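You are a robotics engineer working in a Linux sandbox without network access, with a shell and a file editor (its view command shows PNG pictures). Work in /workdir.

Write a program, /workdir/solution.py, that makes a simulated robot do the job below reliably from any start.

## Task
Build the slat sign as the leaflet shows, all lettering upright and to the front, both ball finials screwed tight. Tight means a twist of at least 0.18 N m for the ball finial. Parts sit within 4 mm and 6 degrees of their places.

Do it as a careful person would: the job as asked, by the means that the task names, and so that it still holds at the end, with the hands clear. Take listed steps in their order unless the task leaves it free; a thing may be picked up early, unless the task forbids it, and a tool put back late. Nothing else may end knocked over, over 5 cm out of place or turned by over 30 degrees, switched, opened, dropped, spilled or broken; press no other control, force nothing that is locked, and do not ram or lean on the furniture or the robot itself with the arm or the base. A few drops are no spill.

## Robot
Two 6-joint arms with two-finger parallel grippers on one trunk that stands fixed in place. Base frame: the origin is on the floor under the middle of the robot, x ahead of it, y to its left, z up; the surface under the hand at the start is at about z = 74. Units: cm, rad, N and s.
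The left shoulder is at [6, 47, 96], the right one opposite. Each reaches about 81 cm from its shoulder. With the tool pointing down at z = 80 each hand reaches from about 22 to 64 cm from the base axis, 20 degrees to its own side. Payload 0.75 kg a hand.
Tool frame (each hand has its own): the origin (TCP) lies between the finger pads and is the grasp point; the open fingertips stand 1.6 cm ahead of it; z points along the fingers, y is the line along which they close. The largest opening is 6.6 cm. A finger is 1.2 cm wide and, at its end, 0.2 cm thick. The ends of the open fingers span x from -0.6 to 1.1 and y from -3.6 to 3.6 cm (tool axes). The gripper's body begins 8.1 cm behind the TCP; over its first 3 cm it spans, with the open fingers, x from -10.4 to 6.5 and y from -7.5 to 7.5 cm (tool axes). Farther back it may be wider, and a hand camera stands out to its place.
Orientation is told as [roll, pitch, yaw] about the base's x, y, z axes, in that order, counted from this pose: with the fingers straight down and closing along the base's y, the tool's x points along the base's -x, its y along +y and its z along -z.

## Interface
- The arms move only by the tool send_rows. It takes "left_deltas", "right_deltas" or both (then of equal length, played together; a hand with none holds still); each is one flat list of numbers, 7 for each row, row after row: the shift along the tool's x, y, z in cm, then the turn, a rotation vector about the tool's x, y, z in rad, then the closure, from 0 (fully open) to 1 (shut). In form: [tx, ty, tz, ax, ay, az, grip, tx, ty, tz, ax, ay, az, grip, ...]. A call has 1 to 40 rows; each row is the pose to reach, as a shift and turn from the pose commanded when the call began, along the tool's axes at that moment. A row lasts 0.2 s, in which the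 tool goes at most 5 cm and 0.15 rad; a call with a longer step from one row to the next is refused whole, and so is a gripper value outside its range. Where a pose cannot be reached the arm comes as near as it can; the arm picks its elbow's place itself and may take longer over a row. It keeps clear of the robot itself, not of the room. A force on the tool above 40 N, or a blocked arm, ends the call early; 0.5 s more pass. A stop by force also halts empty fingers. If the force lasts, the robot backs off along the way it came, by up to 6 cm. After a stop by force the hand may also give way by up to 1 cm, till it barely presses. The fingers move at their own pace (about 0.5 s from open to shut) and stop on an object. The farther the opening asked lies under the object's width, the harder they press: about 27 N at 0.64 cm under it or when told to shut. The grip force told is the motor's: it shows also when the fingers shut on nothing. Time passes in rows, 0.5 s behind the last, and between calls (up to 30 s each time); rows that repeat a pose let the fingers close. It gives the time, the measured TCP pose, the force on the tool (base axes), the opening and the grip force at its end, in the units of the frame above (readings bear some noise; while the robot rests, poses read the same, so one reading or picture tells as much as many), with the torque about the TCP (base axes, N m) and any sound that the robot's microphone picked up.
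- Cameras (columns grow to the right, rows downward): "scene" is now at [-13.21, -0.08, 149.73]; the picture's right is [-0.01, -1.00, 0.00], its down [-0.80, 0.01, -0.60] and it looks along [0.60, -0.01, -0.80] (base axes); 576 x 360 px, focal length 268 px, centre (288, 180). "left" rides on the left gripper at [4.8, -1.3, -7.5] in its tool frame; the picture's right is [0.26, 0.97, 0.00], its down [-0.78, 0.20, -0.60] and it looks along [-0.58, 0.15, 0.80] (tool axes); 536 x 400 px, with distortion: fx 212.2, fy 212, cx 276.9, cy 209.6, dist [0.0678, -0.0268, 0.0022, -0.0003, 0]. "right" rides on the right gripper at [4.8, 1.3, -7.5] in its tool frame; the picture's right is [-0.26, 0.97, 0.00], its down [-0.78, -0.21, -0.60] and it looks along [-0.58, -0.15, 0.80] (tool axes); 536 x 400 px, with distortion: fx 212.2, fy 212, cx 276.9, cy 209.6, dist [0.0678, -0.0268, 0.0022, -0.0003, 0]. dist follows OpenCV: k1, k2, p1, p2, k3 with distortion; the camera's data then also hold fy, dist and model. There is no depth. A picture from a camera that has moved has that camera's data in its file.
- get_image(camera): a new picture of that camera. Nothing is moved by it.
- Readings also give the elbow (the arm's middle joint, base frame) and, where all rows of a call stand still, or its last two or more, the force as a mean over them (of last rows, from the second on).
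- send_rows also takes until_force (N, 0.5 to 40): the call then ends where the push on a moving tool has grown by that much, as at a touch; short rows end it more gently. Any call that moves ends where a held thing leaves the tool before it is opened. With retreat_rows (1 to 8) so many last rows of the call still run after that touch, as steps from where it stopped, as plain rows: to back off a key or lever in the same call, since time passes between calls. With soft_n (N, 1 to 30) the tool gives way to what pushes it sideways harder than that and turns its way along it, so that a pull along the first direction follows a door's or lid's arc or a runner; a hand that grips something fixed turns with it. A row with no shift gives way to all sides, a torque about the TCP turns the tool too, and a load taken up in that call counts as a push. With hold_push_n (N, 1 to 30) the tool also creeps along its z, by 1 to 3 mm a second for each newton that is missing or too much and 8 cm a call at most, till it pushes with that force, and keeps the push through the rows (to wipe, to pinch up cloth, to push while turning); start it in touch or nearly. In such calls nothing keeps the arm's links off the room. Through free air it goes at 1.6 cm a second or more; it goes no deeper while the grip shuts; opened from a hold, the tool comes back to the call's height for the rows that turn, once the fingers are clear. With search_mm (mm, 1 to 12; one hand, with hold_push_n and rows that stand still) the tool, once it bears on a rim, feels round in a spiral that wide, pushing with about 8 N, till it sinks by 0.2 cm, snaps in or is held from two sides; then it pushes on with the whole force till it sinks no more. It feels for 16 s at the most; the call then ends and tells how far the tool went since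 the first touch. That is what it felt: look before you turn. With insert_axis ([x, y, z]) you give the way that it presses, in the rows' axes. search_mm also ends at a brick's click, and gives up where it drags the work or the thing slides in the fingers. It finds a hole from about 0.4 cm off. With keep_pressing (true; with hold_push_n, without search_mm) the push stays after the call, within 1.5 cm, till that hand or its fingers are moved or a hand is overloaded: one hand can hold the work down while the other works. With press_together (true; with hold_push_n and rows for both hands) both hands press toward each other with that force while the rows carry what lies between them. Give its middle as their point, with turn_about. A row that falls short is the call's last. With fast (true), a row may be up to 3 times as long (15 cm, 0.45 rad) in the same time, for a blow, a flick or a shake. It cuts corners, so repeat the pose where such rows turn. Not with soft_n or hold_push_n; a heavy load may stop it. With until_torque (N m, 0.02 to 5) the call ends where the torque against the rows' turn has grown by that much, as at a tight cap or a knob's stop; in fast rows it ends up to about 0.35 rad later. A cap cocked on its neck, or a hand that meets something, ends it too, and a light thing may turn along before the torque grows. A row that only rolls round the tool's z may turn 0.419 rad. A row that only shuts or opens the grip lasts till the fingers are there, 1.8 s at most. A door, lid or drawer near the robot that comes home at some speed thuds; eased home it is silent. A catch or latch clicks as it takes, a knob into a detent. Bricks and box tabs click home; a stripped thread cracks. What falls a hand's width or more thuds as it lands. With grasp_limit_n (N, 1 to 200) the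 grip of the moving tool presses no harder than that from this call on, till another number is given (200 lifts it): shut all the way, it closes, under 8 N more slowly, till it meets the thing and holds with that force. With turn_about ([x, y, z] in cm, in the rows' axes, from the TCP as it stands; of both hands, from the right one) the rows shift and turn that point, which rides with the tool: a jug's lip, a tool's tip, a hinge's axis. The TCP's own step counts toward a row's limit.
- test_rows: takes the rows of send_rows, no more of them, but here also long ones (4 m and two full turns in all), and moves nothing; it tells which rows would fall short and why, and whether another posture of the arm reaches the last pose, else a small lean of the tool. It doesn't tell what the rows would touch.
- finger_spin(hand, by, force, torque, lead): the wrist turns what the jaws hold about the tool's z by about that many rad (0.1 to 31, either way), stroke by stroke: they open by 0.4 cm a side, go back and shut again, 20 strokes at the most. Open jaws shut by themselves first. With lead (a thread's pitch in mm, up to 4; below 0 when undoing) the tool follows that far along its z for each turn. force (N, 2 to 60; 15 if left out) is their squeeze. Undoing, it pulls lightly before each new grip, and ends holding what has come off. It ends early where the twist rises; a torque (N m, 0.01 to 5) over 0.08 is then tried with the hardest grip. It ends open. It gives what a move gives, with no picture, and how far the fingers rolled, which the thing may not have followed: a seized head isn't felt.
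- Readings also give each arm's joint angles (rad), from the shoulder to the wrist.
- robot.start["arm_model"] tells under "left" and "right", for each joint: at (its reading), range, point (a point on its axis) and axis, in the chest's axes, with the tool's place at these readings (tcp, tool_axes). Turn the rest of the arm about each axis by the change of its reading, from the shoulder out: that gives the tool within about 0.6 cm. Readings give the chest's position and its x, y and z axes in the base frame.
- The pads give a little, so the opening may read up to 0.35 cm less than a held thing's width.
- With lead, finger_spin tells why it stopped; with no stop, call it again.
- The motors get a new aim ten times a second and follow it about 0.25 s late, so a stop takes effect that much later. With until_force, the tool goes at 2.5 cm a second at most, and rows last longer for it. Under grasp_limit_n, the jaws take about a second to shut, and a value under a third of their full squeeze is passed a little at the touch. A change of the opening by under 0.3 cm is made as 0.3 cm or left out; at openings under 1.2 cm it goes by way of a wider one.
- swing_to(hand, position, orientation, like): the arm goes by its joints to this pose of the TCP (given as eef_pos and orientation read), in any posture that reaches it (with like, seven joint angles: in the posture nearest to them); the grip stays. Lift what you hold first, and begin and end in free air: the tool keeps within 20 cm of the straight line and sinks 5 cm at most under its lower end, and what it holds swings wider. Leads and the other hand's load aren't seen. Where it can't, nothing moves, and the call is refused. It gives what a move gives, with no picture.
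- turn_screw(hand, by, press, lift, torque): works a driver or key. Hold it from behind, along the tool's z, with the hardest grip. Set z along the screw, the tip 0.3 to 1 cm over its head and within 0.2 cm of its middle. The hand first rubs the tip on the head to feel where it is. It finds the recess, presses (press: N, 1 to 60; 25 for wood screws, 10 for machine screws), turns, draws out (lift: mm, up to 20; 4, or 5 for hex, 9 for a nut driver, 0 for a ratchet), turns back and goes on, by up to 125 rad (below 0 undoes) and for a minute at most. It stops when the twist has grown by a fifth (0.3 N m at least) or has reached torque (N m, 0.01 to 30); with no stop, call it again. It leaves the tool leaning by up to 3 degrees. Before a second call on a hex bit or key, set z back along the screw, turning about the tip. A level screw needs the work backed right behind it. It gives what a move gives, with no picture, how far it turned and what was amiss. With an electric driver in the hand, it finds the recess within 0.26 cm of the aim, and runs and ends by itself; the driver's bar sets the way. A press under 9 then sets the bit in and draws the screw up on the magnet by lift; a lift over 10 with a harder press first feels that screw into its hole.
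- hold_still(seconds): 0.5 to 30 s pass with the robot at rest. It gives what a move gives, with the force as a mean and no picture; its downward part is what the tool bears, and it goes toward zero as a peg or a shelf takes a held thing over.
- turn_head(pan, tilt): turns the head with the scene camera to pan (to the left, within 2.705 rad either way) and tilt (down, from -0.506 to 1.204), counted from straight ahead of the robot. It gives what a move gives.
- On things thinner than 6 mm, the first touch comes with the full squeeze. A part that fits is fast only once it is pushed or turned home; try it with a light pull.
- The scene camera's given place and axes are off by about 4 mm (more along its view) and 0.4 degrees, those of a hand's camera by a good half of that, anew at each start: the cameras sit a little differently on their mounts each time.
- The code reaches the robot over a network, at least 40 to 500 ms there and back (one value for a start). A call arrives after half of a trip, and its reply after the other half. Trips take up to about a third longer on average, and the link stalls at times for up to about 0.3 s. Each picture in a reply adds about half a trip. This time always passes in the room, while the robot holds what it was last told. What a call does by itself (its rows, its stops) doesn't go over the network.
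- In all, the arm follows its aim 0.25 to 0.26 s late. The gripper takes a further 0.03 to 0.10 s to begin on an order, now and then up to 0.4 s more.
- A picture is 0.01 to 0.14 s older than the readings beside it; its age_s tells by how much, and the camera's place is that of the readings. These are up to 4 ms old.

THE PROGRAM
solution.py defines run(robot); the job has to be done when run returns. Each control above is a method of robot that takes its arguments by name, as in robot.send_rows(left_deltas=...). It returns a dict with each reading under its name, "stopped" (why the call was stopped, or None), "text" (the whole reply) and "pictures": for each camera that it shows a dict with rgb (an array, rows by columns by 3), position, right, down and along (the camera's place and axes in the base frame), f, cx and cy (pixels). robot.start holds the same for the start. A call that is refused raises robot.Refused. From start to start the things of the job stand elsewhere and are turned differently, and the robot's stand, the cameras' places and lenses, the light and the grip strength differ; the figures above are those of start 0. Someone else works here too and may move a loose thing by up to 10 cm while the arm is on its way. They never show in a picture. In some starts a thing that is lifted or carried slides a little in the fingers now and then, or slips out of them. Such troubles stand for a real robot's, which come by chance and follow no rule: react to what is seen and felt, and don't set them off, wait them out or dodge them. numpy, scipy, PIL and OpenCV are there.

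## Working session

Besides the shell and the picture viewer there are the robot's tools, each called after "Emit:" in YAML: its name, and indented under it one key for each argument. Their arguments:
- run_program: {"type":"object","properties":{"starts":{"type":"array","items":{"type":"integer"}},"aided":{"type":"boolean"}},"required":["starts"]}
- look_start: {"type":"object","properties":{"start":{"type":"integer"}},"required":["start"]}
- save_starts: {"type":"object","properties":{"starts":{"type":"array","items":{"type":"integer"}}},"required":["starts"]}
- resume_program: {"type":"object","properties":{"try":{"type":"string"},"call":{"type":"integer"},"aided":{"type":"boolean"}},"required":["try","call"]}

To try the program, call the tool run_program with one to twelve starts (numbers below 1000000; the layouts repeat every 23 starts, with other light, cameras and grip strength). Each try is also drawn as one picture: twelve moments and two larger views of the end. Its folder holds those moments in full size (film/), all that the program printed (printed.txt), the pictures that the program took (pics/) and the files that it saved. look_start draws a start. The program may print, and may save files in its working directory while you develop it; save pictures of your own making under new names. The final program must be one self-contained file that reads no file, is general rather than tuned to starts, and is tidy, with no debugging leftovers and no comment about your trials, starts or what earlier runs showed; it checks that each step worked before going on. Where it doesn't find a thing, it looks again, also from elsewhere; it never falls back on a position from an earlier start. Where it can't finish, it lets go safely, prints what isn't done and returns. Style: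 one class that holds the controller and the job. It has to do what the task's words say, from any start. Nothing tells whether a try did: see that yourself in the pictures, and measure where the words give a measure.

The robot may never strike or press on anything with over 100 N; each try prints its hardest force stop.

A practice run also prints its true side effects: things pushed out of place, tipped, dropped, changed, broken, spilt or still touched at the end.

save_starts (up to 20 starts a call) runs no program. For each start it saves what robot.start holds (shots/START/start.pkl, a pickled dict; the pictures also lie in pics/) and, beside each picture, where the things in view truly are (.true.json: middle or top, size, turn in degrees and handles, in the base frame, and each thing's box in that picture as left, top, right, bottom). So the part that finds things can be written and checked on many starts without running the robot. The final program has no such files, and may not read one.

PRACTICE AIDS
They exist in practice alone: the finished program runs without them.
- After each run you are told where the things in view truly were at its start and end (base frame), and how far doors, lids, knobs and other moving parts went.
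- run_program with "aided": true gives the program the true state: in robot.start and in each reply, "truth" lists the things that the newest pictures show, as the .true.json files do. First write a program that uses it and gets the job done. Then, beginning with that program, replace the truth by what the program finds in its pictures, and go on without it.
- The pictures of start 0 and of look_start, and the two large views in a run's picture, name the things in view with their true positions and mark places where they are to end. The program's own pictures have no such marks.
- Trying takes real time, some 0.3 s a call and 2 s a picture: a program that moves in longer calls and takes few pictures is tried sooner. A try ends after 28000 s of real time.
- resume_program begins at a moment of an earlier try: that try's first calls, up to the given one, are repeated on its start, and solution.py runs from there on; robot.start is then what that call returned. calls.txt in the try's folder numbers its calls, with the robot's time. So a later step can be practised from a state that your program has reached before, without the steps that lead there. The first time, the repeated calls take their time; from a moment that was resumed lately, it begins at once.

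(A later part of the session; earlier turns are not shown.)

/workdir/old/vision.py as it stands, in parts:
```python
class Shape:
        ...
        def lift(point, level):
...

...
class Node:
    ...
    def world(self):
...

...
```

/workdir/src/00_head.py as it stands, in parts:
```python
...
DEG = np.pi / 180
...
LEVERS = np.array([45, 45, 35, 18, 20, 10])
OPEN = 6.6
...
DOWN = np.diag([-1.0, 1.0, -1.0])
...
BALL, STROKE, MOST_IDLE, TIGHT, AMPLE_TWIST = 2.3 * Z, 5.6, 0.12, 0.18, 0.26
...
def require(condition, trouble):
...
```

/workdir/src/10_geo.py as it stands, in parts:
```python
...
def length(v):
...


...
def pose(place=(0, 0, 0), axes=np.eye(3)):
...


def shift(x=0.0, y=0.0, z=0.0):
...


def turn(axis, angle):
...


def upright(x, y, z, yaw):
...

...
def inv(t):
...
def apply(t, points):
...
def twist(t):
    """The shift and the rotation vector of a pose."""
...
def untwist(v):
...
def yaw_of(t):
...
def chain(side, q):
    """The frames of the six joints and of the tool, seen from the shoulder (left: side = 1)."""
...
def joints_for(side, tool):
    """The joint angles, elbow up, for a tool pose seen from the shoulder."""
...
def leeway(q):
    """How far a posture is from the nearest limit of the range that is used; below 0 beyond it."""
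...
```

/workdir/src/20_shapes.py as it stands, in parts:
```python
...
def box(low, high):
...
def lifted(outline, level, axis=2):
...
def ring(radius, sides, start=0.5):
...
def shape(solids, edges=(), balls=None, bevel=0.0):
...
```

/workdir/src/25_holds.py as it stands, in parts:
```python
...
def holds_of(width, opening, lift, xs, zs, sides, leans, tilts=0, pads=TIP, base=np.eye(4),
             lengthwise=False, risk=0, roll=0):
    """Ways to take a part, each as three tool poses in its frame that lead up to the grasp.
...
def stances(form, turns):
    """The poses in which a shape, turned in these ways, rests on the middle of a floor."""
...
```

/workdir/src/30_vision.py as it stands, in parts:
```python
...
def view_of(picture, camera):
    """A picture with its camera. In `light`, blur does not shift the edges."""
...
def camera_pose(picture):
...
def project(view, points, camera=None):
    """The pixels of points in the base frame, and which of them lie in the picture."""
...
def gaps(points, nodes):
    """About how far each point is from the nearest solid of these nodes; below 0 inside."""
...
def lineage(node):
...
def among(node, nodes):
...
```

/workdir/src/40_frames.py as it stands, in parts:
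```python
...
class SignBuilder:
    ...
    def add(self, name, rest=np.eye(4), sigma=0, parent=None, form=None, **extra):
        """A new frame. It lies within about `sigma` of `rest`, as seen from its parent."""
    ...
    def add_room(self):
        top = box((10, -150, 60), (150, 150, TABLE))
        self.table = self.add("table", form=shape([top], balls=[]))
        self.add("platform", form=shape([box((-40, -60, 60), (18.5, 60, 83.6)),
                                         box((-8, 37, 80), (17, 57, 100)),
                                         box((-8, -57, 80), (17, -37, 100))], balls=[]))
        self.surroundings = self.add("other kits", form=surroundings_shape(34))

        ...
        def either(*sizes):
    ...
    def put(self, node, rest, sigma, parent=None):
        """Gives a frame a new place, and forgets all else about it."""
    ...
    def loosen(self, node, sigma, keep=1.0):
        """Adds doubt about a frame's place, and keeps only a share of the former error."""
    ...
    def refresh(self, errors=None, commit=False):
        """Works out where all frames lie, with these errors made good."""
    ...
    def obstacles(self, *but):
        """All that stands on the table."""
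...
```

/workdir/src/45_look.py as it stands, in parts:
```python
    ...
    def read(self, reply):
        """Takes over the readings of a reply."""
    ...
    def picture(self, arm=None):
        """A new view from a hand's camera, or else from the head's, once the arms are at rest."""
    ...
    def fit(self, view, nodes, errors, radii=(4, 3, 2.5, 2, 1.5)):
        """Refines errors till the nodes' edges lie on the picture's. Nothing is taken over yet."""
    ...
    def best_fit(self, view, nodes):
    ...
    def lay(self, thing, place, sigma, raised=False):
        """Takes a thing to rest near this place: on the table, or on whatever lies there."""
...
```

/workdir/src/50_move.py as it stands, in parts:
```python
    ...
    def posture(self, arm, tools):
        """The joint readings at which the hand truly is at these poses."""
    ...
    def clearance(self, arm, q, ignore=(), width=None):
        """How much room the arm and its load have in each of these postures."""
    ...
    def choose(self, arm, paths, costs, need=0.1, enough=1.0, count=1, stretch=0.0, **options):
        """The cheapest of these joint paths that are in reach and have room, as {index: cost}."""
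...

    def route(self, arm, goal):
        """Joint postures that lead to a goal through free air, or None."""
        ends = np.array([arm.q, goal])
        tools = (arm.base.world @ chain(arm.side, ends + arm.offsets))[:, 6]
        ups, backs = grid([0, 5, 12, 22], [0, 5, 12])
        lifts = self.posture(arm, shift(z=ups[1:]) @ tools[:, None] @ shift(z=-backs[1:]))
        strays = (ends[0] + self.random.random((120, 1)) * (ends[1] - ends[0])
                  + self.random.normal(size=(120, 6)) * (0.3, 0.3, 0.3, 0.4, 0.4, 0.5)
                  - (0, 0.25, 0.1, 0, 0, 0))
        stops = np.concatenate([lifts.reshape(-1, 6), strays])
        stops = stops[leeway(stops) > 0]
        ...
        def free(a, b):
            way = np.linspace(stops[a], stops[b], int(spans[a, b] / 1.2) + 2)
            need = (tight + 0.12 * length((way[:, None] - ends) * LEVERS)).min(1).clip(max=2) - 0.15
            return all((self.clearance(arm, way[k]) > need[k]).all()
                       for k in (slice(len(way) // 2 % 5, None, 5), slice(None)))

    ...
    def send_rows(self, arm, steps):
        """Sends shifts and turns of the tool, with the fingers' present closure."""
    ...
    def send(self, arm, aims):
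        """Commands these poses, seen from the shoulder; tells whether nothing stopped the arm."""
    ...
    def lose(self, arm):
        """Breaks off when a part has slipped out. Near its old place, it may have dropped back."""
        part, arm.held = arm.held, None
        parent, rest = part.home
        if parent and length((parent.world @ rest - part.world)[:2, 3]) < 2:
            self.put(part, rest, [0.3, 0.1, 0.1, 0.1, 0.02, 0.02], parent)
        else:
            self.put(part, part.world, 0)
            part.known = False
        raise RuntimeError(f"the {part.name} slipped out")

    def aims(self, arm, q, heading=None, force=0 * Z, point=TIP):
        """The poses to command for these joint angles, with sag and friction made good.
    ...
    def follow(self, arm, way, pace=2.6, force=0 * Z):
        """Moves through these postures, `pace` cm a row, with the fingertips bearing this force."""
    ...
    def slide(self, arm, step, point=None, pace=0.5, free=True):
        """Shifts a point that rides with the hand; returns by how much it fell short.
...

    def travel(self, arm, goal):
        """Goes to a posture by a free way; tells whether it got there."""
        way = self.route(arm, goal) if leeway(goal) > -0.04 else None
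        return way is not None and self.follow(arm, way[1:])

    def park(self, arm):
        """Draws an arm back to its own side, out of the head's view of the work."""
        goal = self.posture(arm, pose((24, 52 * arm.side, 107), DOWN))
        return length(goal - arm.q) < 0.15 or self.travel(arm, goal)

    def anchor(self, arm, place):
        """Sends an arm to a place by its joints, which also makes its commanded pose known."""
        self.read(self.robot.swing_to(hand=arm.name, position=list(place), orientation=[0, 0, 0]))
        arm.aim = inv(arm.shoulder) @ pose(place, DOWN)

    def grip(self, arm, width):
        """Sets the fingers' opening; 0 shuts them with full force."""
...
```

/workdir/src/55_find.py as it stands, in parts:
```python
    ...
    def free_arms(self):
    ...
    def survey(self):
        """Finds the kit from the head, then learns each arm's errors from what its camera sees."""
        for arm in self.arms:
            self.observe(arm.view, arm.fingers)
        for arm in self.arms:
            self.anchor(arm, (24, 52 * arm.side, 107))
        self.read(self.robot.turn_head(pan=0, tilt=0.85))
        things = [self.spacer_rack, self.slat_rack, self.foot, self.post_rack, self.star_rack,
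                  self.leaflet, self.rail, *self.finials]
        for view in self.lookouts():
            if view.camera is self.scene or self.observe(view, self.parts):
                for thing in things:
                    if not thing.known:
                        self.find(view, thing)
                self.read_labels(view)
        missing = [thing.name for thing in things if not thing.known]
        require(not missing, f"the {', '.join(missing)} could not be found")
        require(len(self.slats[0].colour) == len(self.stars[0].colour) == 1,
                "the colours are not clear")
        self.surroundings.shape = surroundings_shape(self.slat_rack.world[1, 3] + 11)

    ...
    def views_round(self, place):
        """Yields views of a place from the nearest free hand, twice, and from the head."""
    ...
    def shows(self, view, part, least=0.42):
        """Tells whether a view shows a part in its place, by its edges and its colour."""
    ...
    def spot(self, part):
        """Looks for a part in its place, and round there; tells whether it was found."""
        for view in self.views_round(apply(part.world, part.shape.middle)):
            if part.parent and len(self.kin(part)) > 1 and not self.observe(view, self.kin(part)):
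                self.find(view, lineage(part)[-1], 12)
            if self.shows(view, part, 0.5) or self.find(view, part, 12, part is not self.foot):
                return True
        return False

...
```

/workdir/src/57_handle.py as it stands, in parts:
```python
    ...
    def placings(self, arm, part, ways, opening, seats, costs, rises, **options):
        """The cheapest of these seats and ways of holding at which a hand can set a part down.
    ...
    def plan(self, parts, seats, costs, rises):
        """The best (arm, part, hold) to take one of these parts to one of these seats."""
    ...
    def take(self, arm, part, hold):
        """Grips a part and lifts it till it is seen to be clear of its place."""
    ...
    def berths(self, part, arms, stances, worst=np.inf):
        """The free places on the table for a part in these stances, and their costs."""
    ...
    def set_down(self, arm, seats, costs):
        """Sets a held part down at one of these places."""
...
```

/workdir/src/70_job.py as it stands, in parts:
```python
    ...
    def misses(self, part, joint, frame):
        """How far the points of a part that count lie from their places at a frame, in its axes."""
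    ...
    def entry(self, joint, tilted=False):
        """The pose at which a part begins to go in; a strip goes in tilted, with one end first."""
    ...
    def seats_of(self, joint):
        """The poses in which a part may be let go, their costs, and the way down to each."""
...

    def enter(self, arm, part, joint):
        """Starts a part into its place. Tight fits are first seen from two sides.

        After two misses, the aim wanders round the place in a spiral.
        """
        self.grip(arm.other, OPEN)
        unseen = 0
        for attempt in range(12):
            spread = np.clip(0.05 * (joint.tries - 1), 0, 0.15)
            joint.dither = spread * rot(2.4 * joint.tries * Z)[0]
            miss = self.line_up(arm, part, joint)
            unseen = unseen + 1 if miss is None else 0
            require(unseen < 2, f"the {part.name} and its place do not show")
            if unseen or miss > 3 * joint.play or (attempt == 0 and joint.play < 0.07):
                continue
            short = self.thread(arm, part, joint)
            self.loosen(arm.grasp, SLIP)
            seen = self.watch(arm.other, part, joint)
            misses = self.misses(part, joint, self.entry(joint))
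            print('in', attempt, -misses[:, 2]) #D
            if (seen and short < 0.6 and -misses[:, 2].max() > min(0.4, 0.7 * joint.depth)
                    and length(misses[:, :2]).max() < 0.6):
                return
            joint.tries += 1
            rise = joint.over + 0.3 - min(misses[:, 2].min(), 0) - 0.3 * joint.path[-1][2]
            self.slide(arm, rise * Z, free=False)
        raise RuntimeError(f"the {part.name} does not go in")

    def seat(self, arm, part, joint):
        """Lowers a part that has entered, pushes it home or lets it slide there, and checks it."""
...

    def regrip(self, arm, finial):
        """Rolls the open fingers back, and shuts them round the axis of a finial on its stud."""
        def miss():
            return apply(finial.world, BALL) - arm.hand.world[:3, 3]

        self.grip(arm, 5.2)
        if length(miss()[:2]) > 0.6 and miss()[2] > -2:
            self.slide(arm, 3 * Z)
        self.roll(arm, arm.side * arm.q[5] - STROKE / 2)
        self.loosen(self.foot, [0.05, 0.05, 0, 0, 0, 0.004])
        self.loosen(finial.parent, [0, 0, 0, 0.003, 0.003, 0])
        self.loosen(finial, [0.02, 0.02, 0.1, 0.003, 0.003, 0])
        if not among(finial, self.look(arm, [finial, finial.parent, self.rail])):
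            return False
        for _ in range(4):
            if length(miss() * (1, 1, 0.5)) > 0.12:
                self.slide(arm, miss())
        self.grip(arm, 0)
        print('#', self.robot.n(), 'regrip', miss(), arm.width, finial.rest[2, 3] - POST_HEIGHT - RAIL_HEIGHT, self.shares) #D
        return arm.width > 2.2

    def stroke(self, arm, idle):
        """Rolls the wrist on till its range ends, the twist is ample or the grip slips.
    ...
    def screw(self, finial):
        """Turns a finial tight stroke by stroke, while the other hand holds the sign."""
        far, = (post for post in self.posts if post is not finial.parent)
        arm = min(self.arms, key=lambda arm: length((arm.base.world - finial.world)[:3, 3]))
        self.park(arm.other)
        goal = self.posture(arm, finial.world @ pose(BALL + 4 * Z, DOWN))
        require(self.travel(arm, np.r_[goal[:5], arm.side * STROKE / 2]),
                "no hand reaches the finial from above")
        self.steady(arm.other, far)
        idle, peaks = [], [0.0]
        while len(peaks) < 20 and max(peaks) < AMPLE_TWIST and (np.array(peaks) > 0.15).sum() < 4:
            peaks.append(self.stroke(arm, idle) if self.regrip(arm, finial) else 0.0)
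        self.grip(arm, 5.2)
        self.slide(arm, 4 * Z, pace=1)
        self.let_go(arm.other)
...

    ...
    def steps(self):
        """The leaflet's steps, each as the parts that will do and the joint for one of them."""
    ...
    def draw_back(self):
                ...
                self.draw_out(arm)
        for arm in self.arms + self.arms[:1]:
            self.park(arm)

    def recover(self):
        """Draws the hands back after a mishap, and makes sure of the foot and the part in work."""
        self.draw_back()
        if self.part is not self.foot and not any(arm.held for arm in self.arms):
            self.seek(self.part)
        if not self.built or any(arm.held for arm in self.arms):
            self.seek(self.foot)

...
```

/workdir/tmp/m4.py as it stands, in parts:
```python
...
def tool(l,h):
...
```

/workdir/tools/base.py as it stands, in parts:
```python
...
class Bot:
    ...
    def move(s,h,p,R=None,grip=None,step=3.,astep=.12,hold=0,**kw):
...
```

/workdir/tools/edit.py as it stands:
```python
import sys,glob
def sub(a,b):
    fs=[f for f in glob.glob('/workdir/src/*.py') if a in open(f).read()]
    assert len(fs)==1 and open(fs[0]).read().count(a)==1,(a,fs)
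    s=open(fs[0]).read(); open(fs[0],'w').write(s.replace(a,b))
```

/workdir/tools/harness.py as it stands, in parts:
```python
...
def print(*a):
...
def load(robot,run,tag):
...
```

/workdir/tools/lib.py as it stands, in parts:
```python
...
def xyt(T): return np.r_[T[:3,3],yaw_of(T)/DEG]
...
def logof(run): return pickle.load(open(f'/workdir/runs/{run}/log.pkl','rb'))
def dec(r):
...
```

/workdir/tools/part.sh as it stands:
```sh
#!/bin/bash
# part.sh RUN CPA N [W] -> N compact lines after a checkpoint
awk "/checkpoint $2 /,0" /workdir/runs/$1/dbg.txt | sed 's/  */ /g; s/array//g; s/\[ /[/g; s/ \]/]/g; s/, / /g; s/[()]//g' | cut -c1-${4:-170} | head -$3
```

View /workdir/tmp/m.png

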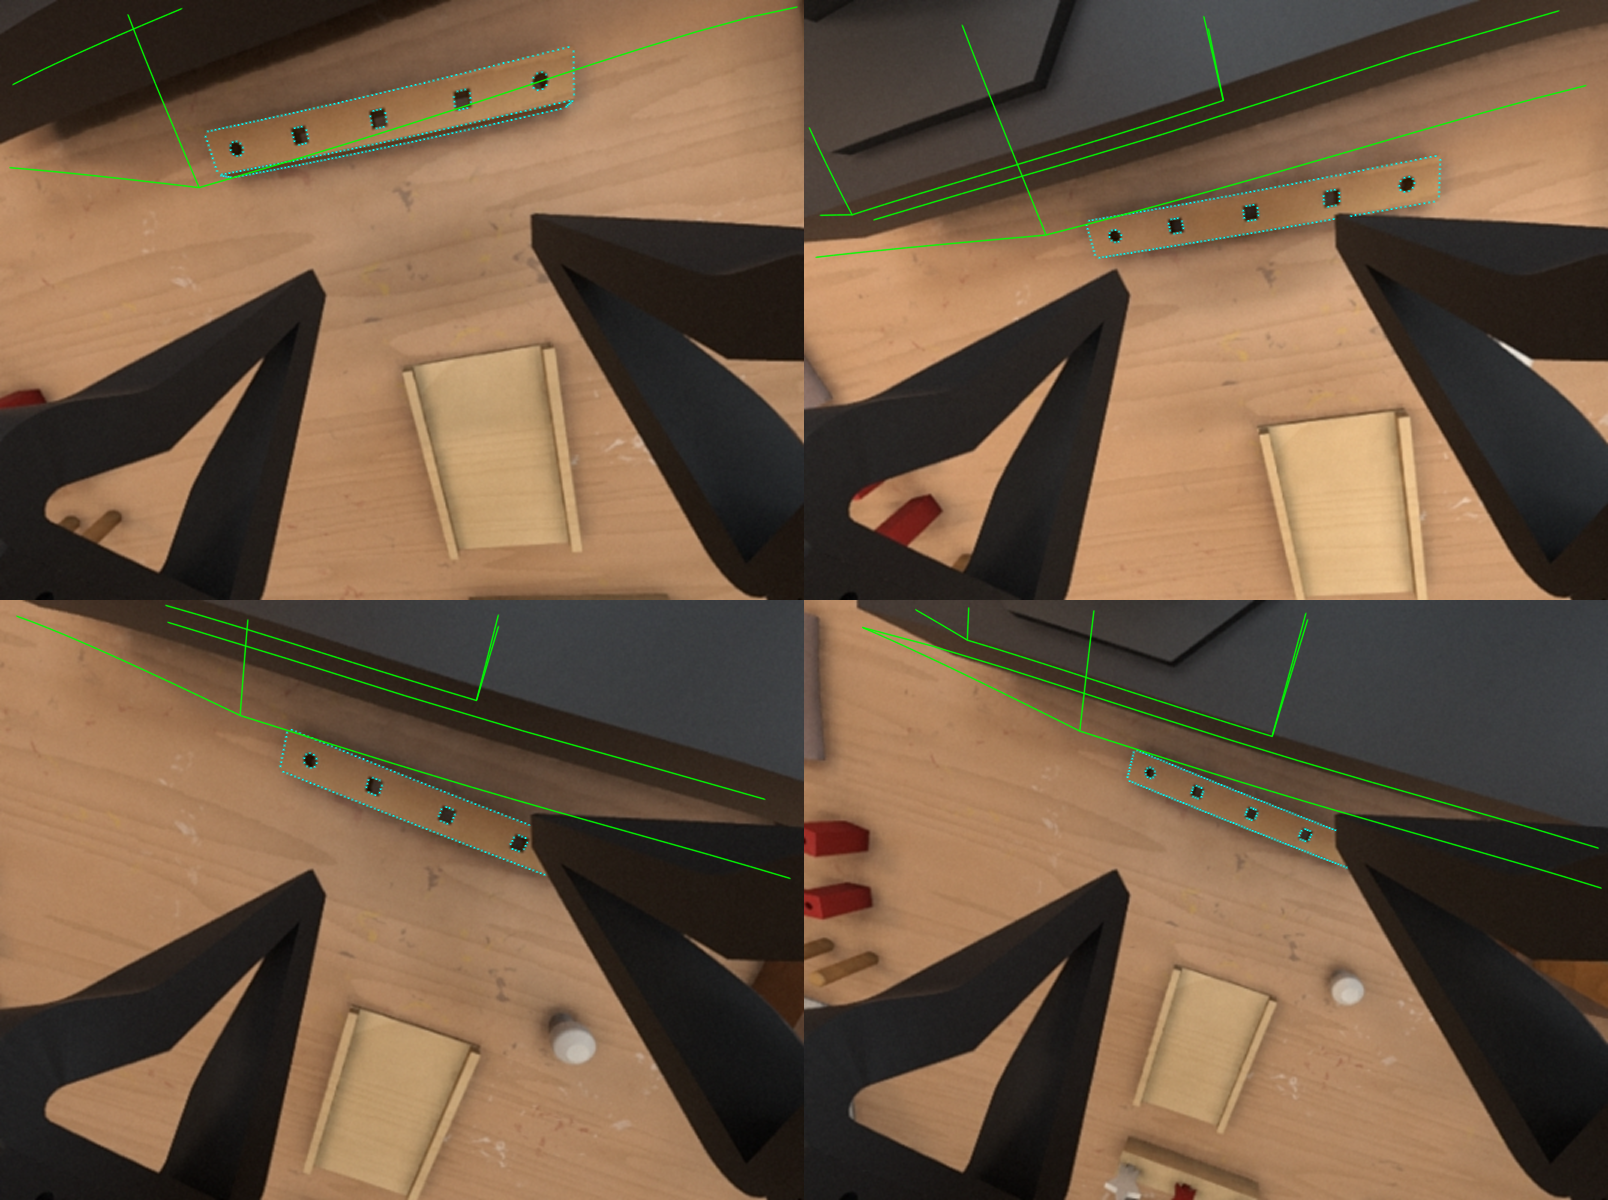

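```bash
cd /workdir && cat > tmp/r3.py <<'E'
import sys; sys.path.insert(0,'/workdir/tools')
from lib import *
ims=[]
for s in ('106','94'):
    L=logof('048_start'+s); p=dec(L[0][2])['pictures']['scene']; v=view_of(p,SimpleNamespace(world=camera_pose(p)))
    im=cv2.resize((255*(p['rgb'][:,:,::-1]/255)**0.55).astype(np.uint8),None,fx=3,fy=3,interpolation=cv2.INTER_CUBIC)
    for sd in(1,-1):
        for r,z,col in ((10,84,(0,255,0)),(7,84,(0,255,255)),(7,90,(0,0,255)),(5.5,99,(255,0,0))):
            P=lifted(ring(r,60),z)+(6,47*sd,0); px,ok=project(v,P)
            for q in px[ok]: cv2.circle(im,tuple((q*3+1).astype(int)),1,col,-1)
    ims.append(im[330:,:800] if s=='106' else im[330:,-800:])
cv2.imwrite('tmp/m.png',np.hstack(ims))
E
python tmp/r3.py
```

```text
(no output)
```

View /workdir/tmp/m.png

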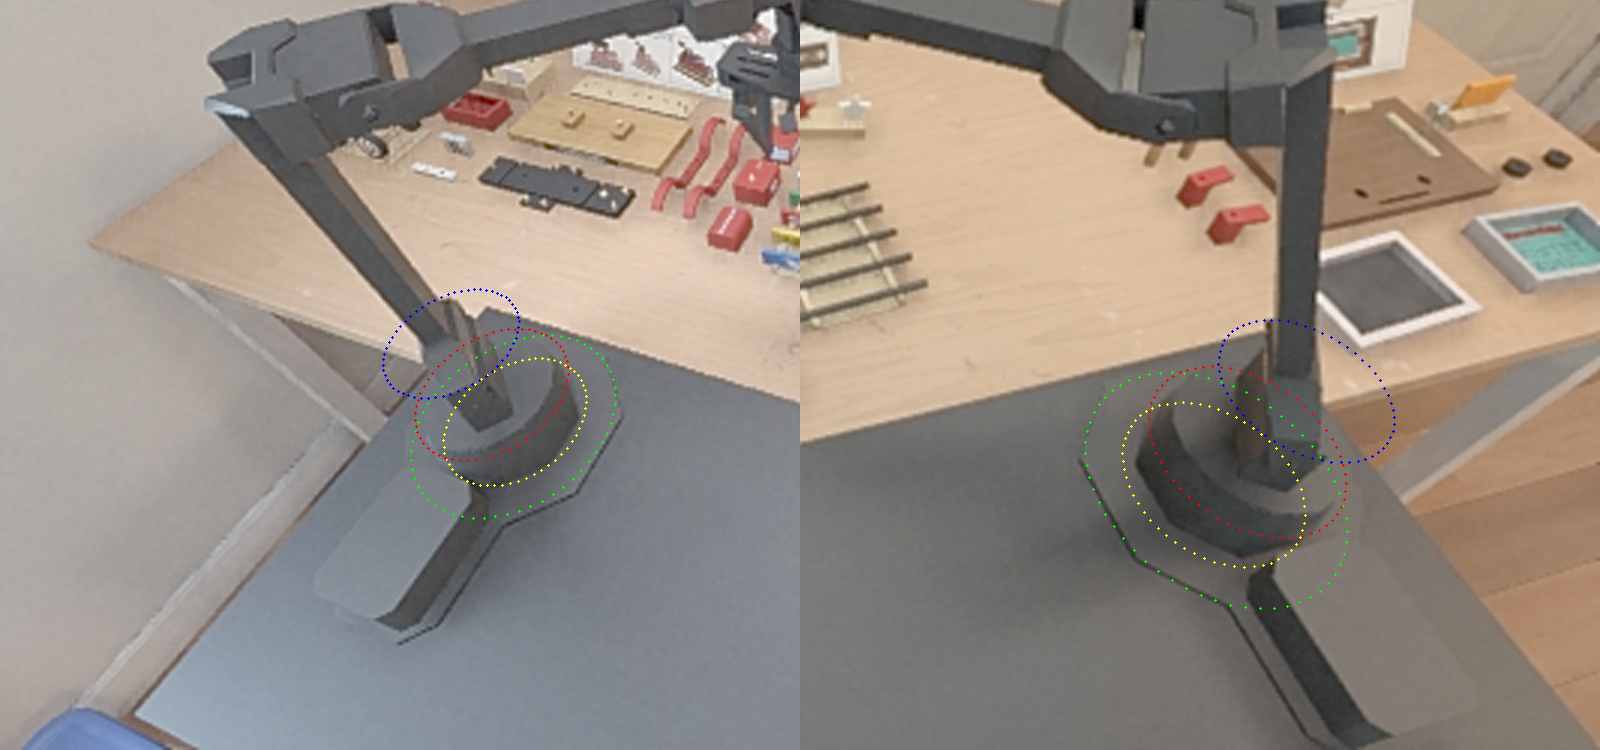

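```bash
cd /workdir && cat > tmp/ed.py <<'E'
import sys; sys.path.insert(0,'/workdir/tools')
from edit import sub
sub('''        self.add("platform", form=shape([box((-40, -60, 60), (18.5, 60, 83.6)),
                                         box((-8, 37, 80), (17, 57, 100)),
                                         box((-8, -57, 80), (17, -37, 100))], balls=[]))
''','''        drums = [box((-12, y - 8, 80), (14, y + 8, 100)) for y in (-47, 47)]
        self.add("platform", form=shape([box((-40, -60, 60), (18.3, 60, 83.6)), *drums], balls=[]))
''')
sub('''    def route(self, arm, goal):
        """Joint postures that lead to a goal through free air, or None."""
''','''    def route(self, arm, goal, margin):
        """Joint postures that lead to a goal through free air, or None."""
''')
sub('''            need = (tight + 0.12 * length((way[:, None] - ends) * LEVERS)).min(1).clip(max=2) - 0.15
            return all((self.clearance(arm, way[k]) > need[k]).all()
''','''            need = (tight + 0.12 * length((way[:, None] - ends) * LEVERS)).min(1).clip(max=margin)
            return all((self.clearance(arm, way[k]) > need[k] - 0.15).all()
''')
sub('''    def travel(self, arm, goal):
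        """Goes to a posture by a free way; tells whether it got there."""
        way = self.route(arm, goal) if leeway(goal) > -0.04 else None
        return way is not None and self.follow(arm, way[1:])
''','''    def travel(self, arm, goal, margin=2.0):
        """Goes to a posture by a free way; tells whether it got there."""
        way = self.route(arm, goal, margin) if leeway(goal) > -0.04 else None
        return way is not None and self.follow(arm, way[1:], 1.3 * margin)
''')
sub('''        return length(goal - arm.q) < 0.15 or self.travel(arm, goal)

    def anchor(self, arm, place):
        """Sends an arm to a place by its joints, which also makes its commanded pose known."""
        self.read(self.robot.swing_to(hand=arm.name, position=list(place), orientation=[0, 0, 0]))
        arm.aim = inv(arm.shoulder) @ pose(place, DOWN)
''','''        return length(goal - arm.q) < 0.15 or any(self.travel(arm, goal, m) for m in (2, 1, 0.4))

    def anchor(self, arm, aim):
        """Sends an arm to an aim by its joints, which also makes its commanded pose known."""
        arm.aim, tool = aim, arm.shoulder @ aim
        angles = Rotation.from_matrix(tool[:3, :3] @ DOWN).as_euler("xyz")
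        self.read(self.robot.swing_to(hand=arm.name, position=tool[:3, 3].tolist(),
                                      orientation=angles.tolist(),
                                      like=list(self.reply[arm.name + "_joint angles"])))
''')
sub('''            self.anchor(arm, (24, 52 * arm.side, 107))
''','''            self.anchor(arm, inv(arm.shoulder) @ pose((24, 52 * arm.side, 107), DOWN))
''')
E
python tmp/ed.py; python - <<'E'
import pickle
r=pickle.load(open('/workdir/shots/0/start.pkl','rb')); print([k for k in r]); 
L=pickle.load(open('/workdir/runs/048_start106/log.pkl','rb')); print(L[287][2]['text']); print(L[287][2]['stopped'], [k for k in L[287][2]])
E
```

```text
['stopped', 'text', 'clock', 'left_eef_pos', 'left_orientation', 'left_ft_force', 'left_torque', 'left_grip_width', 'left_grasp_force', 'left_joint angles', 'left_elbow', 'right_eef_pos', 'right_orientation', 'right_ft_force', 'right_torque', 'right_grip_width', 'right_grasp_force', 'right_joint angles', 'right_elbow', 'chest position', 'chest axes', 'head pan, tilt', 'pictures', 'arm_model']
clock: 663.1
left_eef_pos: [32.26, -5.48, 94.77]
left_orientation: [-0.059, -0.761, -1.489]
left_ft_force: [-2.9, -0.7, -1.9]
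left_torque: [-0.07, -0.44, 0.12]
left_grip_width: 5.45
left_grasp_force: 0.0
left_joint angles: [0.972, 0.466, 0.0, 1.475, 0.696, 0.656, -0.984]
left_elbow: [16.58, 31.4, 120.1]
right_eef_pos: [38.02, 0.38, 107.57]
right_orientation: [-0.005, -0.588, 1.485]
right_ft_force: [3.9, 2.1, 5.2]
right_torque: [-0.17, 0.24, 0.18]
right_grip_width: 0.7
right_grasp_force: 21.8
right_joint angles: [0.866, 0.431, 0.0, 1.026, 0.347, 1.206, -0.665]
right_elbow: [17.6, -33.4, 120.78]
right hand out of reach, approached as far as the arm can: row 19 (row 19: the arm would meet the other arm; short by 1.9 cm and 0.052 rad)
right joints allow a turn about the tool's z of: [0.698, -2.269]
chest position: [-0.03, -0.01, 95.99]
chest axes: [[1.0, 0.0, 0.0], [0.0, 1.0, 0.0], [0.0, 0.0, 1.0]]
head pan, tilt: [0.0, 0.85]
None ['stopped', 'text', 'clock', 'left_eef_pos', 'left_orientation', 'left_ft_force', 'left_torque', 'left_grip_width', 'left_grasp_force', 'left_joint angles', 'left_elbow', 'right_eef_pos', 'right_orientation', 'right_ft_force', 'right_torque', 'right_grip_width', 'right_grasp_force', 'right_joint angles', 'right_elbow', 'right hand out of reach, approached as far as the arm can', "right joints allow a turn about the tool's z of", 'chest position', 'chest axes', 'head pan, tilt', 'pictures']
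```

```bash
cd /workdir && cat > tmp/ed.py <<'E'
import sys; sys.path.insert(0,'/workdir/tools')
from edit import sub
sub('''        angles = Rotation.from_matrix(tool[:3, :3] @ DOWN).as_euler("xyz")
        self.read(self.robot.swing_to(hand=arm.name, position=tool[:3, 3].tolist(),
                                      orientation=angles.tolist(),
                                      like=list(self.reply[arm.name + "_joint angles"])))
''','''        self.read(self.robot.swing_to(
            hand=arm.name, position=tool[:3, 3].tolist(),
            orientation=Rotation.from_matrix(tool[:3, :3] @ DOWN).as_euler("xyz").tolist(),
            like=np.insert(joints_for(arm.side, aim), 2, 0).tolist()))
''')
sub('''            self.send_rows(arm, twist(inv(arm.aim) @ batch))
            arm.aim = chain(arm.side, arm.q)[6] if self.reply["stopped"] else batch[-1]
            if arm.held and arm.width < arm.hold.width / 2:
                self.lose(arm)
            if self.reply["stopped"]:
                return False
        return True
''','''            if not self.send_rows(arm, twist(inv(arm.aim) @ batch)):
                return False
        return True
''')
sub('''        """Sends shifts and turns of the tool, with the fingers' present closure."""
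        rows = np.c_[steps, np.full(len(steps), arm.closure)]
        self.read(self.robot.send_rows(**{arm.name + "_deltas": rows.ravel().tolist()}))
''','''        """Sends shifts and turns of the tool; tells whether the arm went all the way."""
        rows = np.c_[steps, np.full(len(steps), arm.closure)]
        self.read(self.robot.send_rows(**{arm.name + "_deltas": rows.ravel().tolist()}))
        stopped, short = self.reply["stopped"], "out of reach" in self.reply["text"]
        arm.aim = chain(arm.side, arm.q)[6] if stopped else arm.aim @ untwist(steps[-1])
        if short:
            self.anchor(arm, self.aims(arm, arm.q, 0))
        if arm.held and arm.width < arm.hold.width / 2:
            self.lose(arm)
        self.stops += bool(stopped)
        require(not stopped or self.stops < 2, "a hand keeps meeting something")
        return not (stopped or short)
''')
sub('''        self.send_rows(arm, np.outer(angles, np.eye(6)[5]))
        arm.aim = chain(arm.side, arm.q)[6] if self.reply["stopped"] else arm.aim @ turn(Z, angle)
        return not self.reply["stopped"]
''','''        return self.send_rows(arm, np.outer(angles, np.eye(6)[5]))
''')
sub("self.built, self.part = [], self.foot","self.built, self.part, self.stops = [], self.foot, 0")
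sub('''            try:
                if attempt:
''','''            self.stops = 0
            try:
                if attempt:
''')
E
python tmp/ed.py; cat > tmp/cov.py <<'E'
"""coverage of plans for moved things: cov.py WHAT RUN..."""
import sys; sys.path.insert(0,'/workdir/tools')
from lib import *
import lib, builtins, io, contextlib
def step(b,n):
    for k,(parts,joint) in enumerate(b.steps()):
        if k==n: return parts,joint
def tryplan(b,part,joint):
    try:
        with contextlib.redirect_stdout(io.StringIO()): b.plan([part],*b.seats_of(joint))
        return b.cost
    except RuntimeError: return None
if __name__=='__main__':
  rng=np.random.default_rng(1); what=sys.argv[1]
  for run in sys.argv[2:]:
    n={'rail':12,'f0':13,'f1':14}[what]
    if not os.path.exists(f'runs/{run}/cp_{n}.pkl'): continue
    b=load(run,str(n)); parts,joint=step(b,n); part=b.rail if n==12 else [f for f in b.finials if not among(f,b.built)][0]
    for a in b.arms: a.q=b.posture(a,pose((24,52*a.side,107),DOWN))
    b.refresh(); T=part.world.copy(); out=[]; k=0
    while k<12:
        d=rng.uniform(5,10)*np.exp(2j*np.pi*rng.random()); P=upright(T[0,3]+d.real,T[1,3]+d.imag,74,yaw_of(T)+rng.normal()*0.1)
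        if gaps(apply(P,part.shape.points),b.obstacles(part,b.surroundings)).min()<0.6 or gaps(apply(P,part.shape.balls[:,:3]),b.obstacles(part,b.surroundings)).min()<1.2: continue
        k+=1; b.lay(part,P,0.1); c=tryplan(b,part,joint)
        if c is None: out.append(xyt(P)[[0,1,3]].round().astype(int).tolist())
    print(run,what,xyt(T).round(),'fails',out,flush=True)
E
R="048_start92 048_start93 048_start94 048_start98 048_start103 048_start105 048_start107 048_start111 048_start112"; time (python tmp/cov.py rail $R > tmp/o1.txt & python tmp/cov.py f1 $R > tmp/o2.txt; wait); cat tmp/o1.txt tmp/o2.txt
```

```text
048_start92 rail [ 28. -32.  74.  90.] fails [[21, -32, 95], [20, -30, 91]]
048_start93 rail [ 28. -32.  74.  91.] fails [[22, -31, 89], [22, -36, 92]]
048_start94 rail [ 36. -44.  74.   0.] fails []
048_start98 rail [ 28. -32.  74. -90.] fails [[22, -26, -89], [22, -27, -87]]
048_start103 rail [28. 36. 74. 91.] fails [[22, 35, 84]]
048_start105 rail [ 28. -38.  74.  90.] fails [[22, -46, 85]]
048_start107 rail [28. 40. 74. 91.] fails [[22, 35, 91]]
048_start111 rail [ 28. -34.  74.  89.] fails [[22, -33, 88]]
048_start112 rail [ 34. -44.  74. -30.] fails []
048_start92 f1 [ 46. -44.  74. -31.] fails []
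048_start93 f1 [  45.  -20.   74. -180.] fails []
048_start94 f1 [  28.  -36.   74. -149.] fails []
048_start98 f1 [ 38. -22.  74. -30.] fails []
048_start103 f1 [ 30. -22.  74.  89.] fails []
048_start105 f1 [ 40. -44.  74. -90.] fails []
048_start107 f1 [  28.  -28.   74. -119.] fails []
048_start112 f1 [ 46. -42.  74. -31.] fails []
real	0m15.154s
user	0m29.730s
sys	0m0.212s
```

```bash
cd /workdir && cat > tmp/ed.py <<'E'
import sys; sys.path.insert(0,'/workdir/tools')
from edit import sub
sub('''        rail = [holds_of(2.4, 4.6, 3, either(0, 1.75, 3.5), 0.45, 2, leans, either(0, 8))]
''','''        rail = [holds_of(2.4, 4.6, 3, either(0, 1.75, 3.5), 0.45, 2, leans, either(0, 8)),
                holds_of(2.4, 3.4, 3, offsets, 0.75, 2, leans, either(8, 13, 18), risk=20)]
''')
E
python tmp/ed.py; cat > tmp/r4.py <<'E'
import sys; sys.path.insert(0,'/workdir/tools'); sys.path.insert(0,'/workdir/tmp')
from cov import *
b=load('048_start111','12'); parts,joint=step(b,12); part=b.rail
for a in b.arms: a.q=b.posture(a,pose((24,52*a.side,107),DOWN))
for f in b.finials: f.known=False
for y in (-46,-36,-26,30,40):
    row=[]
    for x in (19.5,20,20.5,21,21.5,22,23,24):
        b.lay(part,upright(x,y,74,np.pi/2),0.1); c=tryplan(b,part,joint); row.append(None if c is None else round(c))
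    print(y,row,flush=True)
E
python tmp/r4.py
```

```text
-46 [None, None, None, 34, 29, 27, 11, 11]
-36 [None, None, None, 34, 29, 27, 11, 11]
-26 [None, None, None, 34, 29, 27, 11, 11]
30 [None, None, None, 34, 29, 26, 24, 24]
40 [None, None, None, 34, 29, 26, 24, 24]
```

```bash
cd /workdir && cat > tmp/r5.py <<'E'
import sys; sys.path.insert(0,'/workdir/tools'); sys.path.insert(0,'/workdir/tmp')
from cov import *
def takes(b,part,need=0.1):
    out=[]
    for arm in b.arms:
        n=0
        for holds in part.holds:
            tools=part.world@holds.taken; tools=np.concatenate([tools,shift(z=holds.lift[0])@tools[:,2:]],1)
            n+=len(b.choose(arm,b.posture(arm,tools),holds.cost,need=need,enough=0.3,count=200,width=holds.opening[0],ignore=[b.surroundings,*arm.other.body]))
        out.append(n)
    return out
def places(b,part,joint,k):
    out=[]
    for arm in b.arms:
        holds=part.holds[k]; seats,costs,rises=b.seats_of(joint)
        out.append(len(b.placings(arm,part,holds.held,holds.opening[0],seats,np.add.outer(costs,holds.cost),rises,count=50)))
    return out
if __name__=='__main__':
  for run in sys.argv[1:]:
    for n in (3,5,7,9,11):
        if not os.path.exists(f'runs/{run}/cp_{n}.pkl'): continue
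        b=load(run,str(n)); parts,joint=step(b,n); part=parts[0]; T=part.world.copy(); row=[]
        for a in b.arms: a.q=b.posture(a,pose((24,52*a.side,107),DOWN))
        for roll,k in ((90,2),(-90,1)):
            P=T@shift(0,-np.sign(roll)*0.6,0.8+0.4)@turn(X,roll*DEG)@shift(z=-1.45); b.put(part,P,0); b.refresh()
            c=tryplan(b,part,joint); row.append((takes(b,part),takes(b,part,-0.3),places(b,part,joint,1),places(b,part,joint,2),c and round(c)))
        print(run,part.name,T[:2,3].round(),*row,flush=True)
E
python tmp/r5.py 048_start100 048_start92 048_start94 048_start111
```

```text
048_start100 green slat [52. 12.] ([0, 0], [15, 0], [50, 50], [0, 0], None) ([0, 0], [12, 0], [50, 50], [0, 0], None)
048_start92 green slat [47. 16.] ([0, 0], [18, 0], [50, 50], [0, 0], None) ([0, 0], [18, 0], [50, 50], [0, 0], None)
048_start92 blue slat [35. 14.] ([53, 0], [58, 0], [50, 50], [50, 50], 15) ([0, 0], [11, 0], [50, 50], [50, 50], None)
048_start92 white slat [51. 16.] ([102, 0], [103, 0], [50, 50], [50, 50], 12) ([99, 0], [100, 0], [50, 50], [50, 50], 15)
048_start92 yellow slat [39. 14.] ([97, 0], [108, 0], [50, 50], [50, 50], 11) ([0, 0], [18, 0], [50, 50], [50, 50], None)
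048_start92 red slat [43. 15.] ([121, 3], [122, 3], [50, 50], [50, 50], 9) ([118, 0], [119, 0], [50, 50], [50, 50], 7)
048_start94 green slat [52. 16.] ([0, 0], [28, 0], [50, 50], [0, 0], None) ([0, 0], [18, 0], [50, 50], [0, 0], None)
048_start94 blue slat [40. 18.] ([88, 0], [89, 0], [50, 50], [50, 50], 26) ([0, 0], [18, 0], [50, 50], [50, 50], None)
048_start94 white slat [56. 16.] ([89, 0], [90, 0], [50, 50], [50, 50], 15) ([78, 0], [81, 0], [50, 50], [50, 50], 18)
048_start94 yellow slat [44. 18.] ([88, 0], [112, 0], [50, 50], [50, 50], 13) ([0, 0], [18, 0], [50, 50], [50, 50], None)
048_start94 red slat [48. 17.] ([115, 0], [117, 0], [50, 50], [50, 50], 11) ([114, 0], [126, 0], [50, 50], [50, 50], 7)
048_start111 green slat [42. 12.] ([0, 0], [36, 0], [50, 50], [0, 0], None) ([0, 0], [18, 0], [50, 50], [0, 0], None)
048_start111 blue slat [30. 10.] ([26, 0], [31, 0], [50, 50], [50, 50], 20) ([0, 0], [7, 0], [50, 50], [50, 50], None)
048_start111 white slat [46. 13.] ([104, 0], [105, 0], [50, 50], [50, 50], 9) ([102, 0], [103, 0], [50, 50], [50, 50], 15)
048_start111 yellow slat [34. 10.] ([103, 2], [108, 4], [50, 50], [50, 50], 12) ([0, 0], [18, 0], [50, 50], [50, 50], None)
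048_start111 red slat [38. 11.] ([120, 21], [121, 24], [50, 50], [50, 50], 12) ([117, 19], [118, 22], [50, 50], [50, 50], 7)
```

```bash
cd /workdir && cat > tmp/ed.py <<'E'
import sys; sys.path.insert(0,'/workdir/tools')
from edit import sub
sub('''    def plan(self, parts, seats, costs, rises):
        """The best (arm, part, hold) to take one of these parts to one of these seats."""
        options = {}
''','''    def plan(self, parts, seats, costs, rises, need=0.1):
        """The best (arm, part, hold) to take one of these parts to one of these seats, or None.

        If there is no other way, the fingers may brush what lies beside the part.
        """
        options = {}
''')
sub('''                    arm, self.posture(arm, tools), holds.cost, enough=0.3, count=200,
''','''                    arm, self.posture(arm, tools), holds.cost, need, enough=0.3, count=200,
''')
sub('''        require(options, f"no hand can take the {parts[0].name} to its place")
        arm, part, hold = options''','''        if not options:
            return self.plan(parts, seats, costs, rises, -0.35) if need > 0 else None
        arm, part, hold = options''')
sub('''            arm, _, hold = self.plan([part], seats, costs, 3)
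            self.take(arm, part, hold)
            self.set_down(arm, seats, costs)
''','''            self.move(part, seats, costs)
''')
sub('''    def set_aside(self, part, arms):
''','''    def move(self, part, seats, costs):
        """Takes a part to one of these places on the table."""
        plan = self.plan([part], seats, costs, 3)
        require(plan, f"no hand can take the {part.name}")
        self.take(*plan)
        self.set_down(plan[0], seats, costs)

    def set_aside(self, part, arms):
''')
sub('''        arm = next((arm for arm in self.arms if arm.held), None)
        if not arm:
            arm, part, hold = self.plan(parts, *self.seats_of(joint))
            self.take(arm, part, hold)
''','''        if len(self.free_arms()) == 2:
            plan = self.plan(parts, *self.seats_of(joint))
            if not plan:
                self.move(parts[0], *self.berths(parts[0], self.arms, parts[0].stances))
            require(plan, f"no hand can take the {parts[0].name} straight to its place")
            self.take(*plan)
        arm, = (arm for arm in self.arms if arm.held)
''')
sub("shift(z=np.arange(0.2, 10, 0.7))","shift(z=np.arange(0.2, 13, 0.7))")
sub("holds_of(2.9, 3.9, 4,","holds_of(2.9, 3.7, 4,")
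sub('''        return seats[good], (5 * flaws + 0.2 * spans * (flaws > 0) - room.clip(max=6))[good]
''','''        costs = 5 * flaws + 0.2 * spans * (flaws > 0) + 0.2 * np.maximum(32 - seats[:, 0, 3], 0)
        return seats[good], (costs - room.clip(max=6))[good]
''')
E
python tmp/ed.py; sed -i 's/with contextlib.redirect_stdout(io.StringIO()): b.plan(\[part\],\*b.seats_of(joint))/with contextlib.redirect_stdout(io.StringIO()): p=b.plan([part],*b.seats_of(joint))/; s/        return b.cost$/        return b.cost if p else None/' tmp/cov.py
cat > tmp/r6.py <<'E'
import sys; sys.path.insert(0,'/workdir/tools'); sys.path.insert(0,'/workdir/tmp')
from r5 import *
rng=np.random.default_rng(0)
for run in sys.argv[1:]:
    for n in (15,16,17):
        b=load(run,str(n)); parts,joint=step(b,n); part=parts[0]; T=part.world.copy(); row=[]
        for a in b.arms: a.q=b.posture(a,pose((24,52*a.side,107),DOWN))
        k=0
        while k<6:
            d=rng.uniform(3,8)*np.exp(2j*np.pi*rng.random()); P=upright(T[0,3]+d.real,T[1,3]+d.imag,74,rng.uniform(-3.14,3.14))@part.stances[1]
            if gaps(apply(P,part.shape.points),b.obstacles(part,b.surroundings)).min()<0.1: continue
            k+=1; b.put(part,P,0); b.refresh(); c=tryplan(b,part,joint); row.append((sum(takes(b,part,-0.35)),c and round(c)))
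        print(run,part.name,T[:2,3].round(),*row,flush=True)
E
python tmp/r6.py 048_start92 048_start93 048_start98 048_start103 048_start105
```

```text
048_start92 red star [ 64. -33.] (16, 51) (16, 64) (0, None) (6, 66) (8, 71) (0, None)
048_start92 white star [ 66. -40.] (0, None) (20, None) (6, None) (18, 55) (24, 54) (7, None)
048_start92 blue star [ 63. -26.] (23, None) (6, None) (12, None) (8, None) (10, None) (10, None)
048_start93 red star [ 65. -32.] (0, None) (8, None) (0, None) (16, 49) (24, 49) (0, None)
048_start93 white star [ 65. -39.] (18, 64) (0, None) (11, 72) (14, None) (16, 64) (16, 55)
048_start93 blue star [ 65. -25.] (4, None) (3, None) (15, None) (8, 57) (16, 65) (16, 55)
048_start98 red star [ 64. -39.] (0, None) (0, None) (0, None) (0, None) (0, None) (1, None)
048_start98 white star [ 64. -46.] (18, None) (0, None) (6, None) (12, None) (4, None) (0, None)
048_start98 blue star [ 64. -32.] (2, None) (16, None) (0, None) (9, None) (10, 58) (8, 72)
048_start103 red star [ 63. -37.] (0, None) (0, None) (0, None) (24, 55) (0, None) (0, None)
048_start103 white star [ 64. -44.] (0, None) (12, 60) (12, 66) (10, 59) (20, None) (20, None)
048_start103 blue star [ 62. -30.] (6, None) (0, None) (20, None) (12, None) (2, None) (16, None)
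048_start105 red star [ 64. -29.] (0, None) (0, None) (16, 52) (18, 52) (0, None) (0, None)
048_start105 white star [ 64. -36.] (22, None) (18, None) (20, None) (16, None) (16, None) (0, None)
048_start105 blue star [ 64. -22.] (12, None) (16, None) (15, None) (14, None) (6, None) (6, None)
```

```bash
cd /workdir && cat > tmp/ed.py <<'E'
import sys; sys.path.insert(0,'/workdir/tools')
from edit import sub
sub('''    def enter(self, arm, part, joint):
''','''    def has_caught(self, arm, finial):
        """Tries a finial with a short pull. If the rail comes along, it is pushed back."""
        self.slide(arm, 0.6 * Z, free=False)
        view, cov = self.picture(arm.other), self.cov.copy()
        self.loosen(self.rail, [0, 0, 0.3, 0, 0.03, 0])
        fit, self.cov = self.best_fit(view, [self.rail]), cov
        end = apply(inv(self.rail.world), finial.world[:3, 3]) * X
        print('pull', fit and (fit.shares, apply(untwist(fit.errors[self.rail.slot]), end)), self.reply[arm.name + '_ft_force']) #D
        if not fit or apply(untwist(fit.errors[self.rail.slot]), end)[2] < 0.22:
            return False
        self.slide(arm, -0.7 * Z, free=False)
        return True

    def enter(self, arm, part, joint):
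''')
sub('''        self.grip(arm.other, OPEN)
        unseen = 0
''','''        self.grip(arm.other, OPEN)
        unseen, part.home = 0, (joint.parent, inv(joint.parent.world) @ joint.seat() @ joint.way)
''')
sub('''            joint.tries += 1
            rise = joint.over + 0.3 - min(misses[:, 2].min(), 0) - 0.3 * joint.path[-1][2]
            self.slide(arm, rise * Z, free=False)
''','''            if among(part, self.finials) and self.has_caught(arm, part):
                return
            joint.tries += 1
            depth = max(-self.misses(part, joint, self.entry(joint))[:, 2].min(), 0)
            self.slide(arm, (depth + joint.over + 0.3 - 0.3 * joint.path[-1][2]) * Z, free=False)
''')
sub('''        """Breaks off when a part has slipped out. Near its old place, it may have dropped back."""
''','''        """Breaks off when a part has slipped out. Over its rack or its place, it may drop in."""
''')
sub('''    def regrip(self, arm, finial):
        """Rolls the open fingers back, and shuts them round the axis of a finial on its stud."""
''','''    def regrip(self, arm, finial, bear):
        """Rolls the open fingers back, and shuts them round the axis of a finial on its stud.

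        Till the thread has surely caught, the hand is to bear down on it lightly.
        """
''')
sub('''        self.grip(arm, 0)
        print('#', self.robot.n(), 'regrip\'''','''        self.grip(arm, 0)
        if bear:
            self.send(arm, [shift(z=-0.4) @ arm.aim])
        print('#', self.robot.n(), 'regrip\'''')
sub('''        idle, peaks = [], [0.0]
        while len(peaks) < 20 and max(peaks) < AMPLE_TWIST and (np.array(peaks) > 0.15).sum() < 4:
            peaks.append(self.stroke(arm, idle) if self.regrip(arm, finial) else 0.0)
''','''        idle, peaks, failures = [], [0.0], 0
        while (len(peaks) < 18 and failures < 4 and max(peaks) < AMPLE_TWIST
               and (np.array(peaks) > 0.15).sum() < 4):
            if self.regrip(arm, finial, len(peaks) < 3):
                peaks.append(self.stroke(arm, idle))
            else:
                failures += 1
''')
sub('''        for view in self.views_round(apply(part.world, part.shape.middle)):
            if part.parent''','''        place = apply(part.world, part.shape.middle)
        if among(self.foot, lineage(part.parent)):
            if any(self.shows(view, part, 0.5) for view in self.views_round(place)):
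                return True
        for view in self.views_round(place):
            if part.parent''')
sub('''        self.draw_back()
        if self.part is not''','''        self.draw_back()
        for part in self.built:
            self.loosen(part, [0.05, 0.05, 0, 0.008, 0.008, 0])
        if self.part is not''')
sub('''        for arm in self.arms + self.arms[:1]:
            self.park(arm)
''','''        for arm in self.arms + self.arms[:1]:
            if self.park(arm):
                self.anchor(arm, arm.aim)
''')
E
python tmp/ed.py; grep -n "checkpoint 13 \|checkpoint on13\|checkpoint 14 \|checkpoint on14\|checkpoint 12 " runs/048_start{94,97,111,106}/dbg.txt; cat tmp/full.py; tail -12 tools/harness.py; tools/part.sh 048_start97 13 16 170
```

```text
runs/048_start94/dbg.txt:340:== checkpoint 12 call 798 cpu 133
runs/048_start94/dbg.txt:362:== checkpoint 13 call 849 cpu 142
runs/048_start94/dbg.txt:400:== checkpoint on13 call 927 cpu 156
runs/048_start94/dbg.txt:418:== checkpoint 14 call 1130 cpu 159
runs/048_start94/dbg.txt:443:== checkpoint on14 call 1183 cpu 167
runs/048_start97/dbg.txt:333:== checkpoint 12 call 791 cpu 134
runs/048_start97/dbg.txt:355:== checkpoint 13 call 849 cpu 142
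runs/048_start111/dbg.txt:363:== checkpoint 12 call 902 cpu 139
runs/048_start106/dbg.txt:409:== checkpoint 12 call 1129 cpu 164
runs/048_start106/dbg.txt:431:== checkpoint 13 call 1179 cpu 172
runs/048_start106/dbg.txt:455:== checkpoint on13 call 1227 cpu 180
def main(robot):
    b=SignBuilder(robot); trace_views(b); b.work()
    builtins.print('built',len(b.built))
        if r is not robot: pickle.dump(r.log,open('log.pkl','wb'))
def tru(robot,name,k=0):
    t=[t for t in robot.truth if t['name']==name] if robot.truth else []
    return (t[k]['centre'],t[k].get('yaw')) if len(t)>k else None
def xyt(T): return np.r_[T[:3,3],yaw_of(T)/DEG]
def upto(b,n):
    inner=b.steps
    b.steps=lambda: itertools.islice(inner(),n)
    b.assemble()
def doubt(self, node, seen_from=None):
    rows = np.linalg.solve(screws(node.world), self.motion(node) - self.motion(seen_from))
    return np.sqrt(np.abs(np.diag(rows @ self.cov @ rows.T)))
== checkpoint 13 call 849 cpu 142
plan finial left [-0.15 0. 0.75 0. 3.14 0.] 0.0
# 854 near finial 11 0 [0.57] [26]
# 857 near finial 4.5 0 [0.78] [29]
take finial left short [0.04 -0.05 -0.05] width 2.62 32.6
# 865 held 2.56 [0.11 0.01 0.1 -0.06 0.01 0.] 1 [0.74] [39]
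# 868 seen 3 [[0.18 0.08 4.25]] [0.62 0.54 0.84] 2 [0.67 0.65 0.67] [34 14 75]
vantage [0.89 1.1] [0 40 55 180 14]
 suspect ['grasp'] [28 90 106] [0.51 0.85 0.79] [0.72 0.85 0.8] [[-0.02 0.  -0.06 0.03 -0.06 -0.]]
# 873 seen 3 [[0.52 0.03 4.34]] [0.71 0.58 0.49] 2 [0.71 0.85 0.79] [28 90 106]
 suspect ['grasp'] [38 11 85] [0.57 0.63 0.74] [0.69 0.63 0.73] [[-0.02 0.  0.01 -0.03 0.06 0.]]
# 876 seen 3 [[-0.18 0.07 0.6]] [0.64 0.54 0.61] 1 [0.68 0.63 0.74] [40 11 86]
# 878 seen 3 [[-0.14 0.05 0.55]] [0.57 0.5 0.46] 2 [0.71 0.83 0.73] [37 84 100]
# 883 seen 3 [[-0.02 0.02 0.6]] [0.63 0.46 0.52] 0 [0.66 0.65 0.65] [39 11 82]
# 885 seen 3 [[0.02 0.03 0.65]] [0.59 0.49 0.44] 1 [0.72 0.82 0.74] [40 83 99]
vantage [0.84 1.07] [1 120 55 180 18]
```

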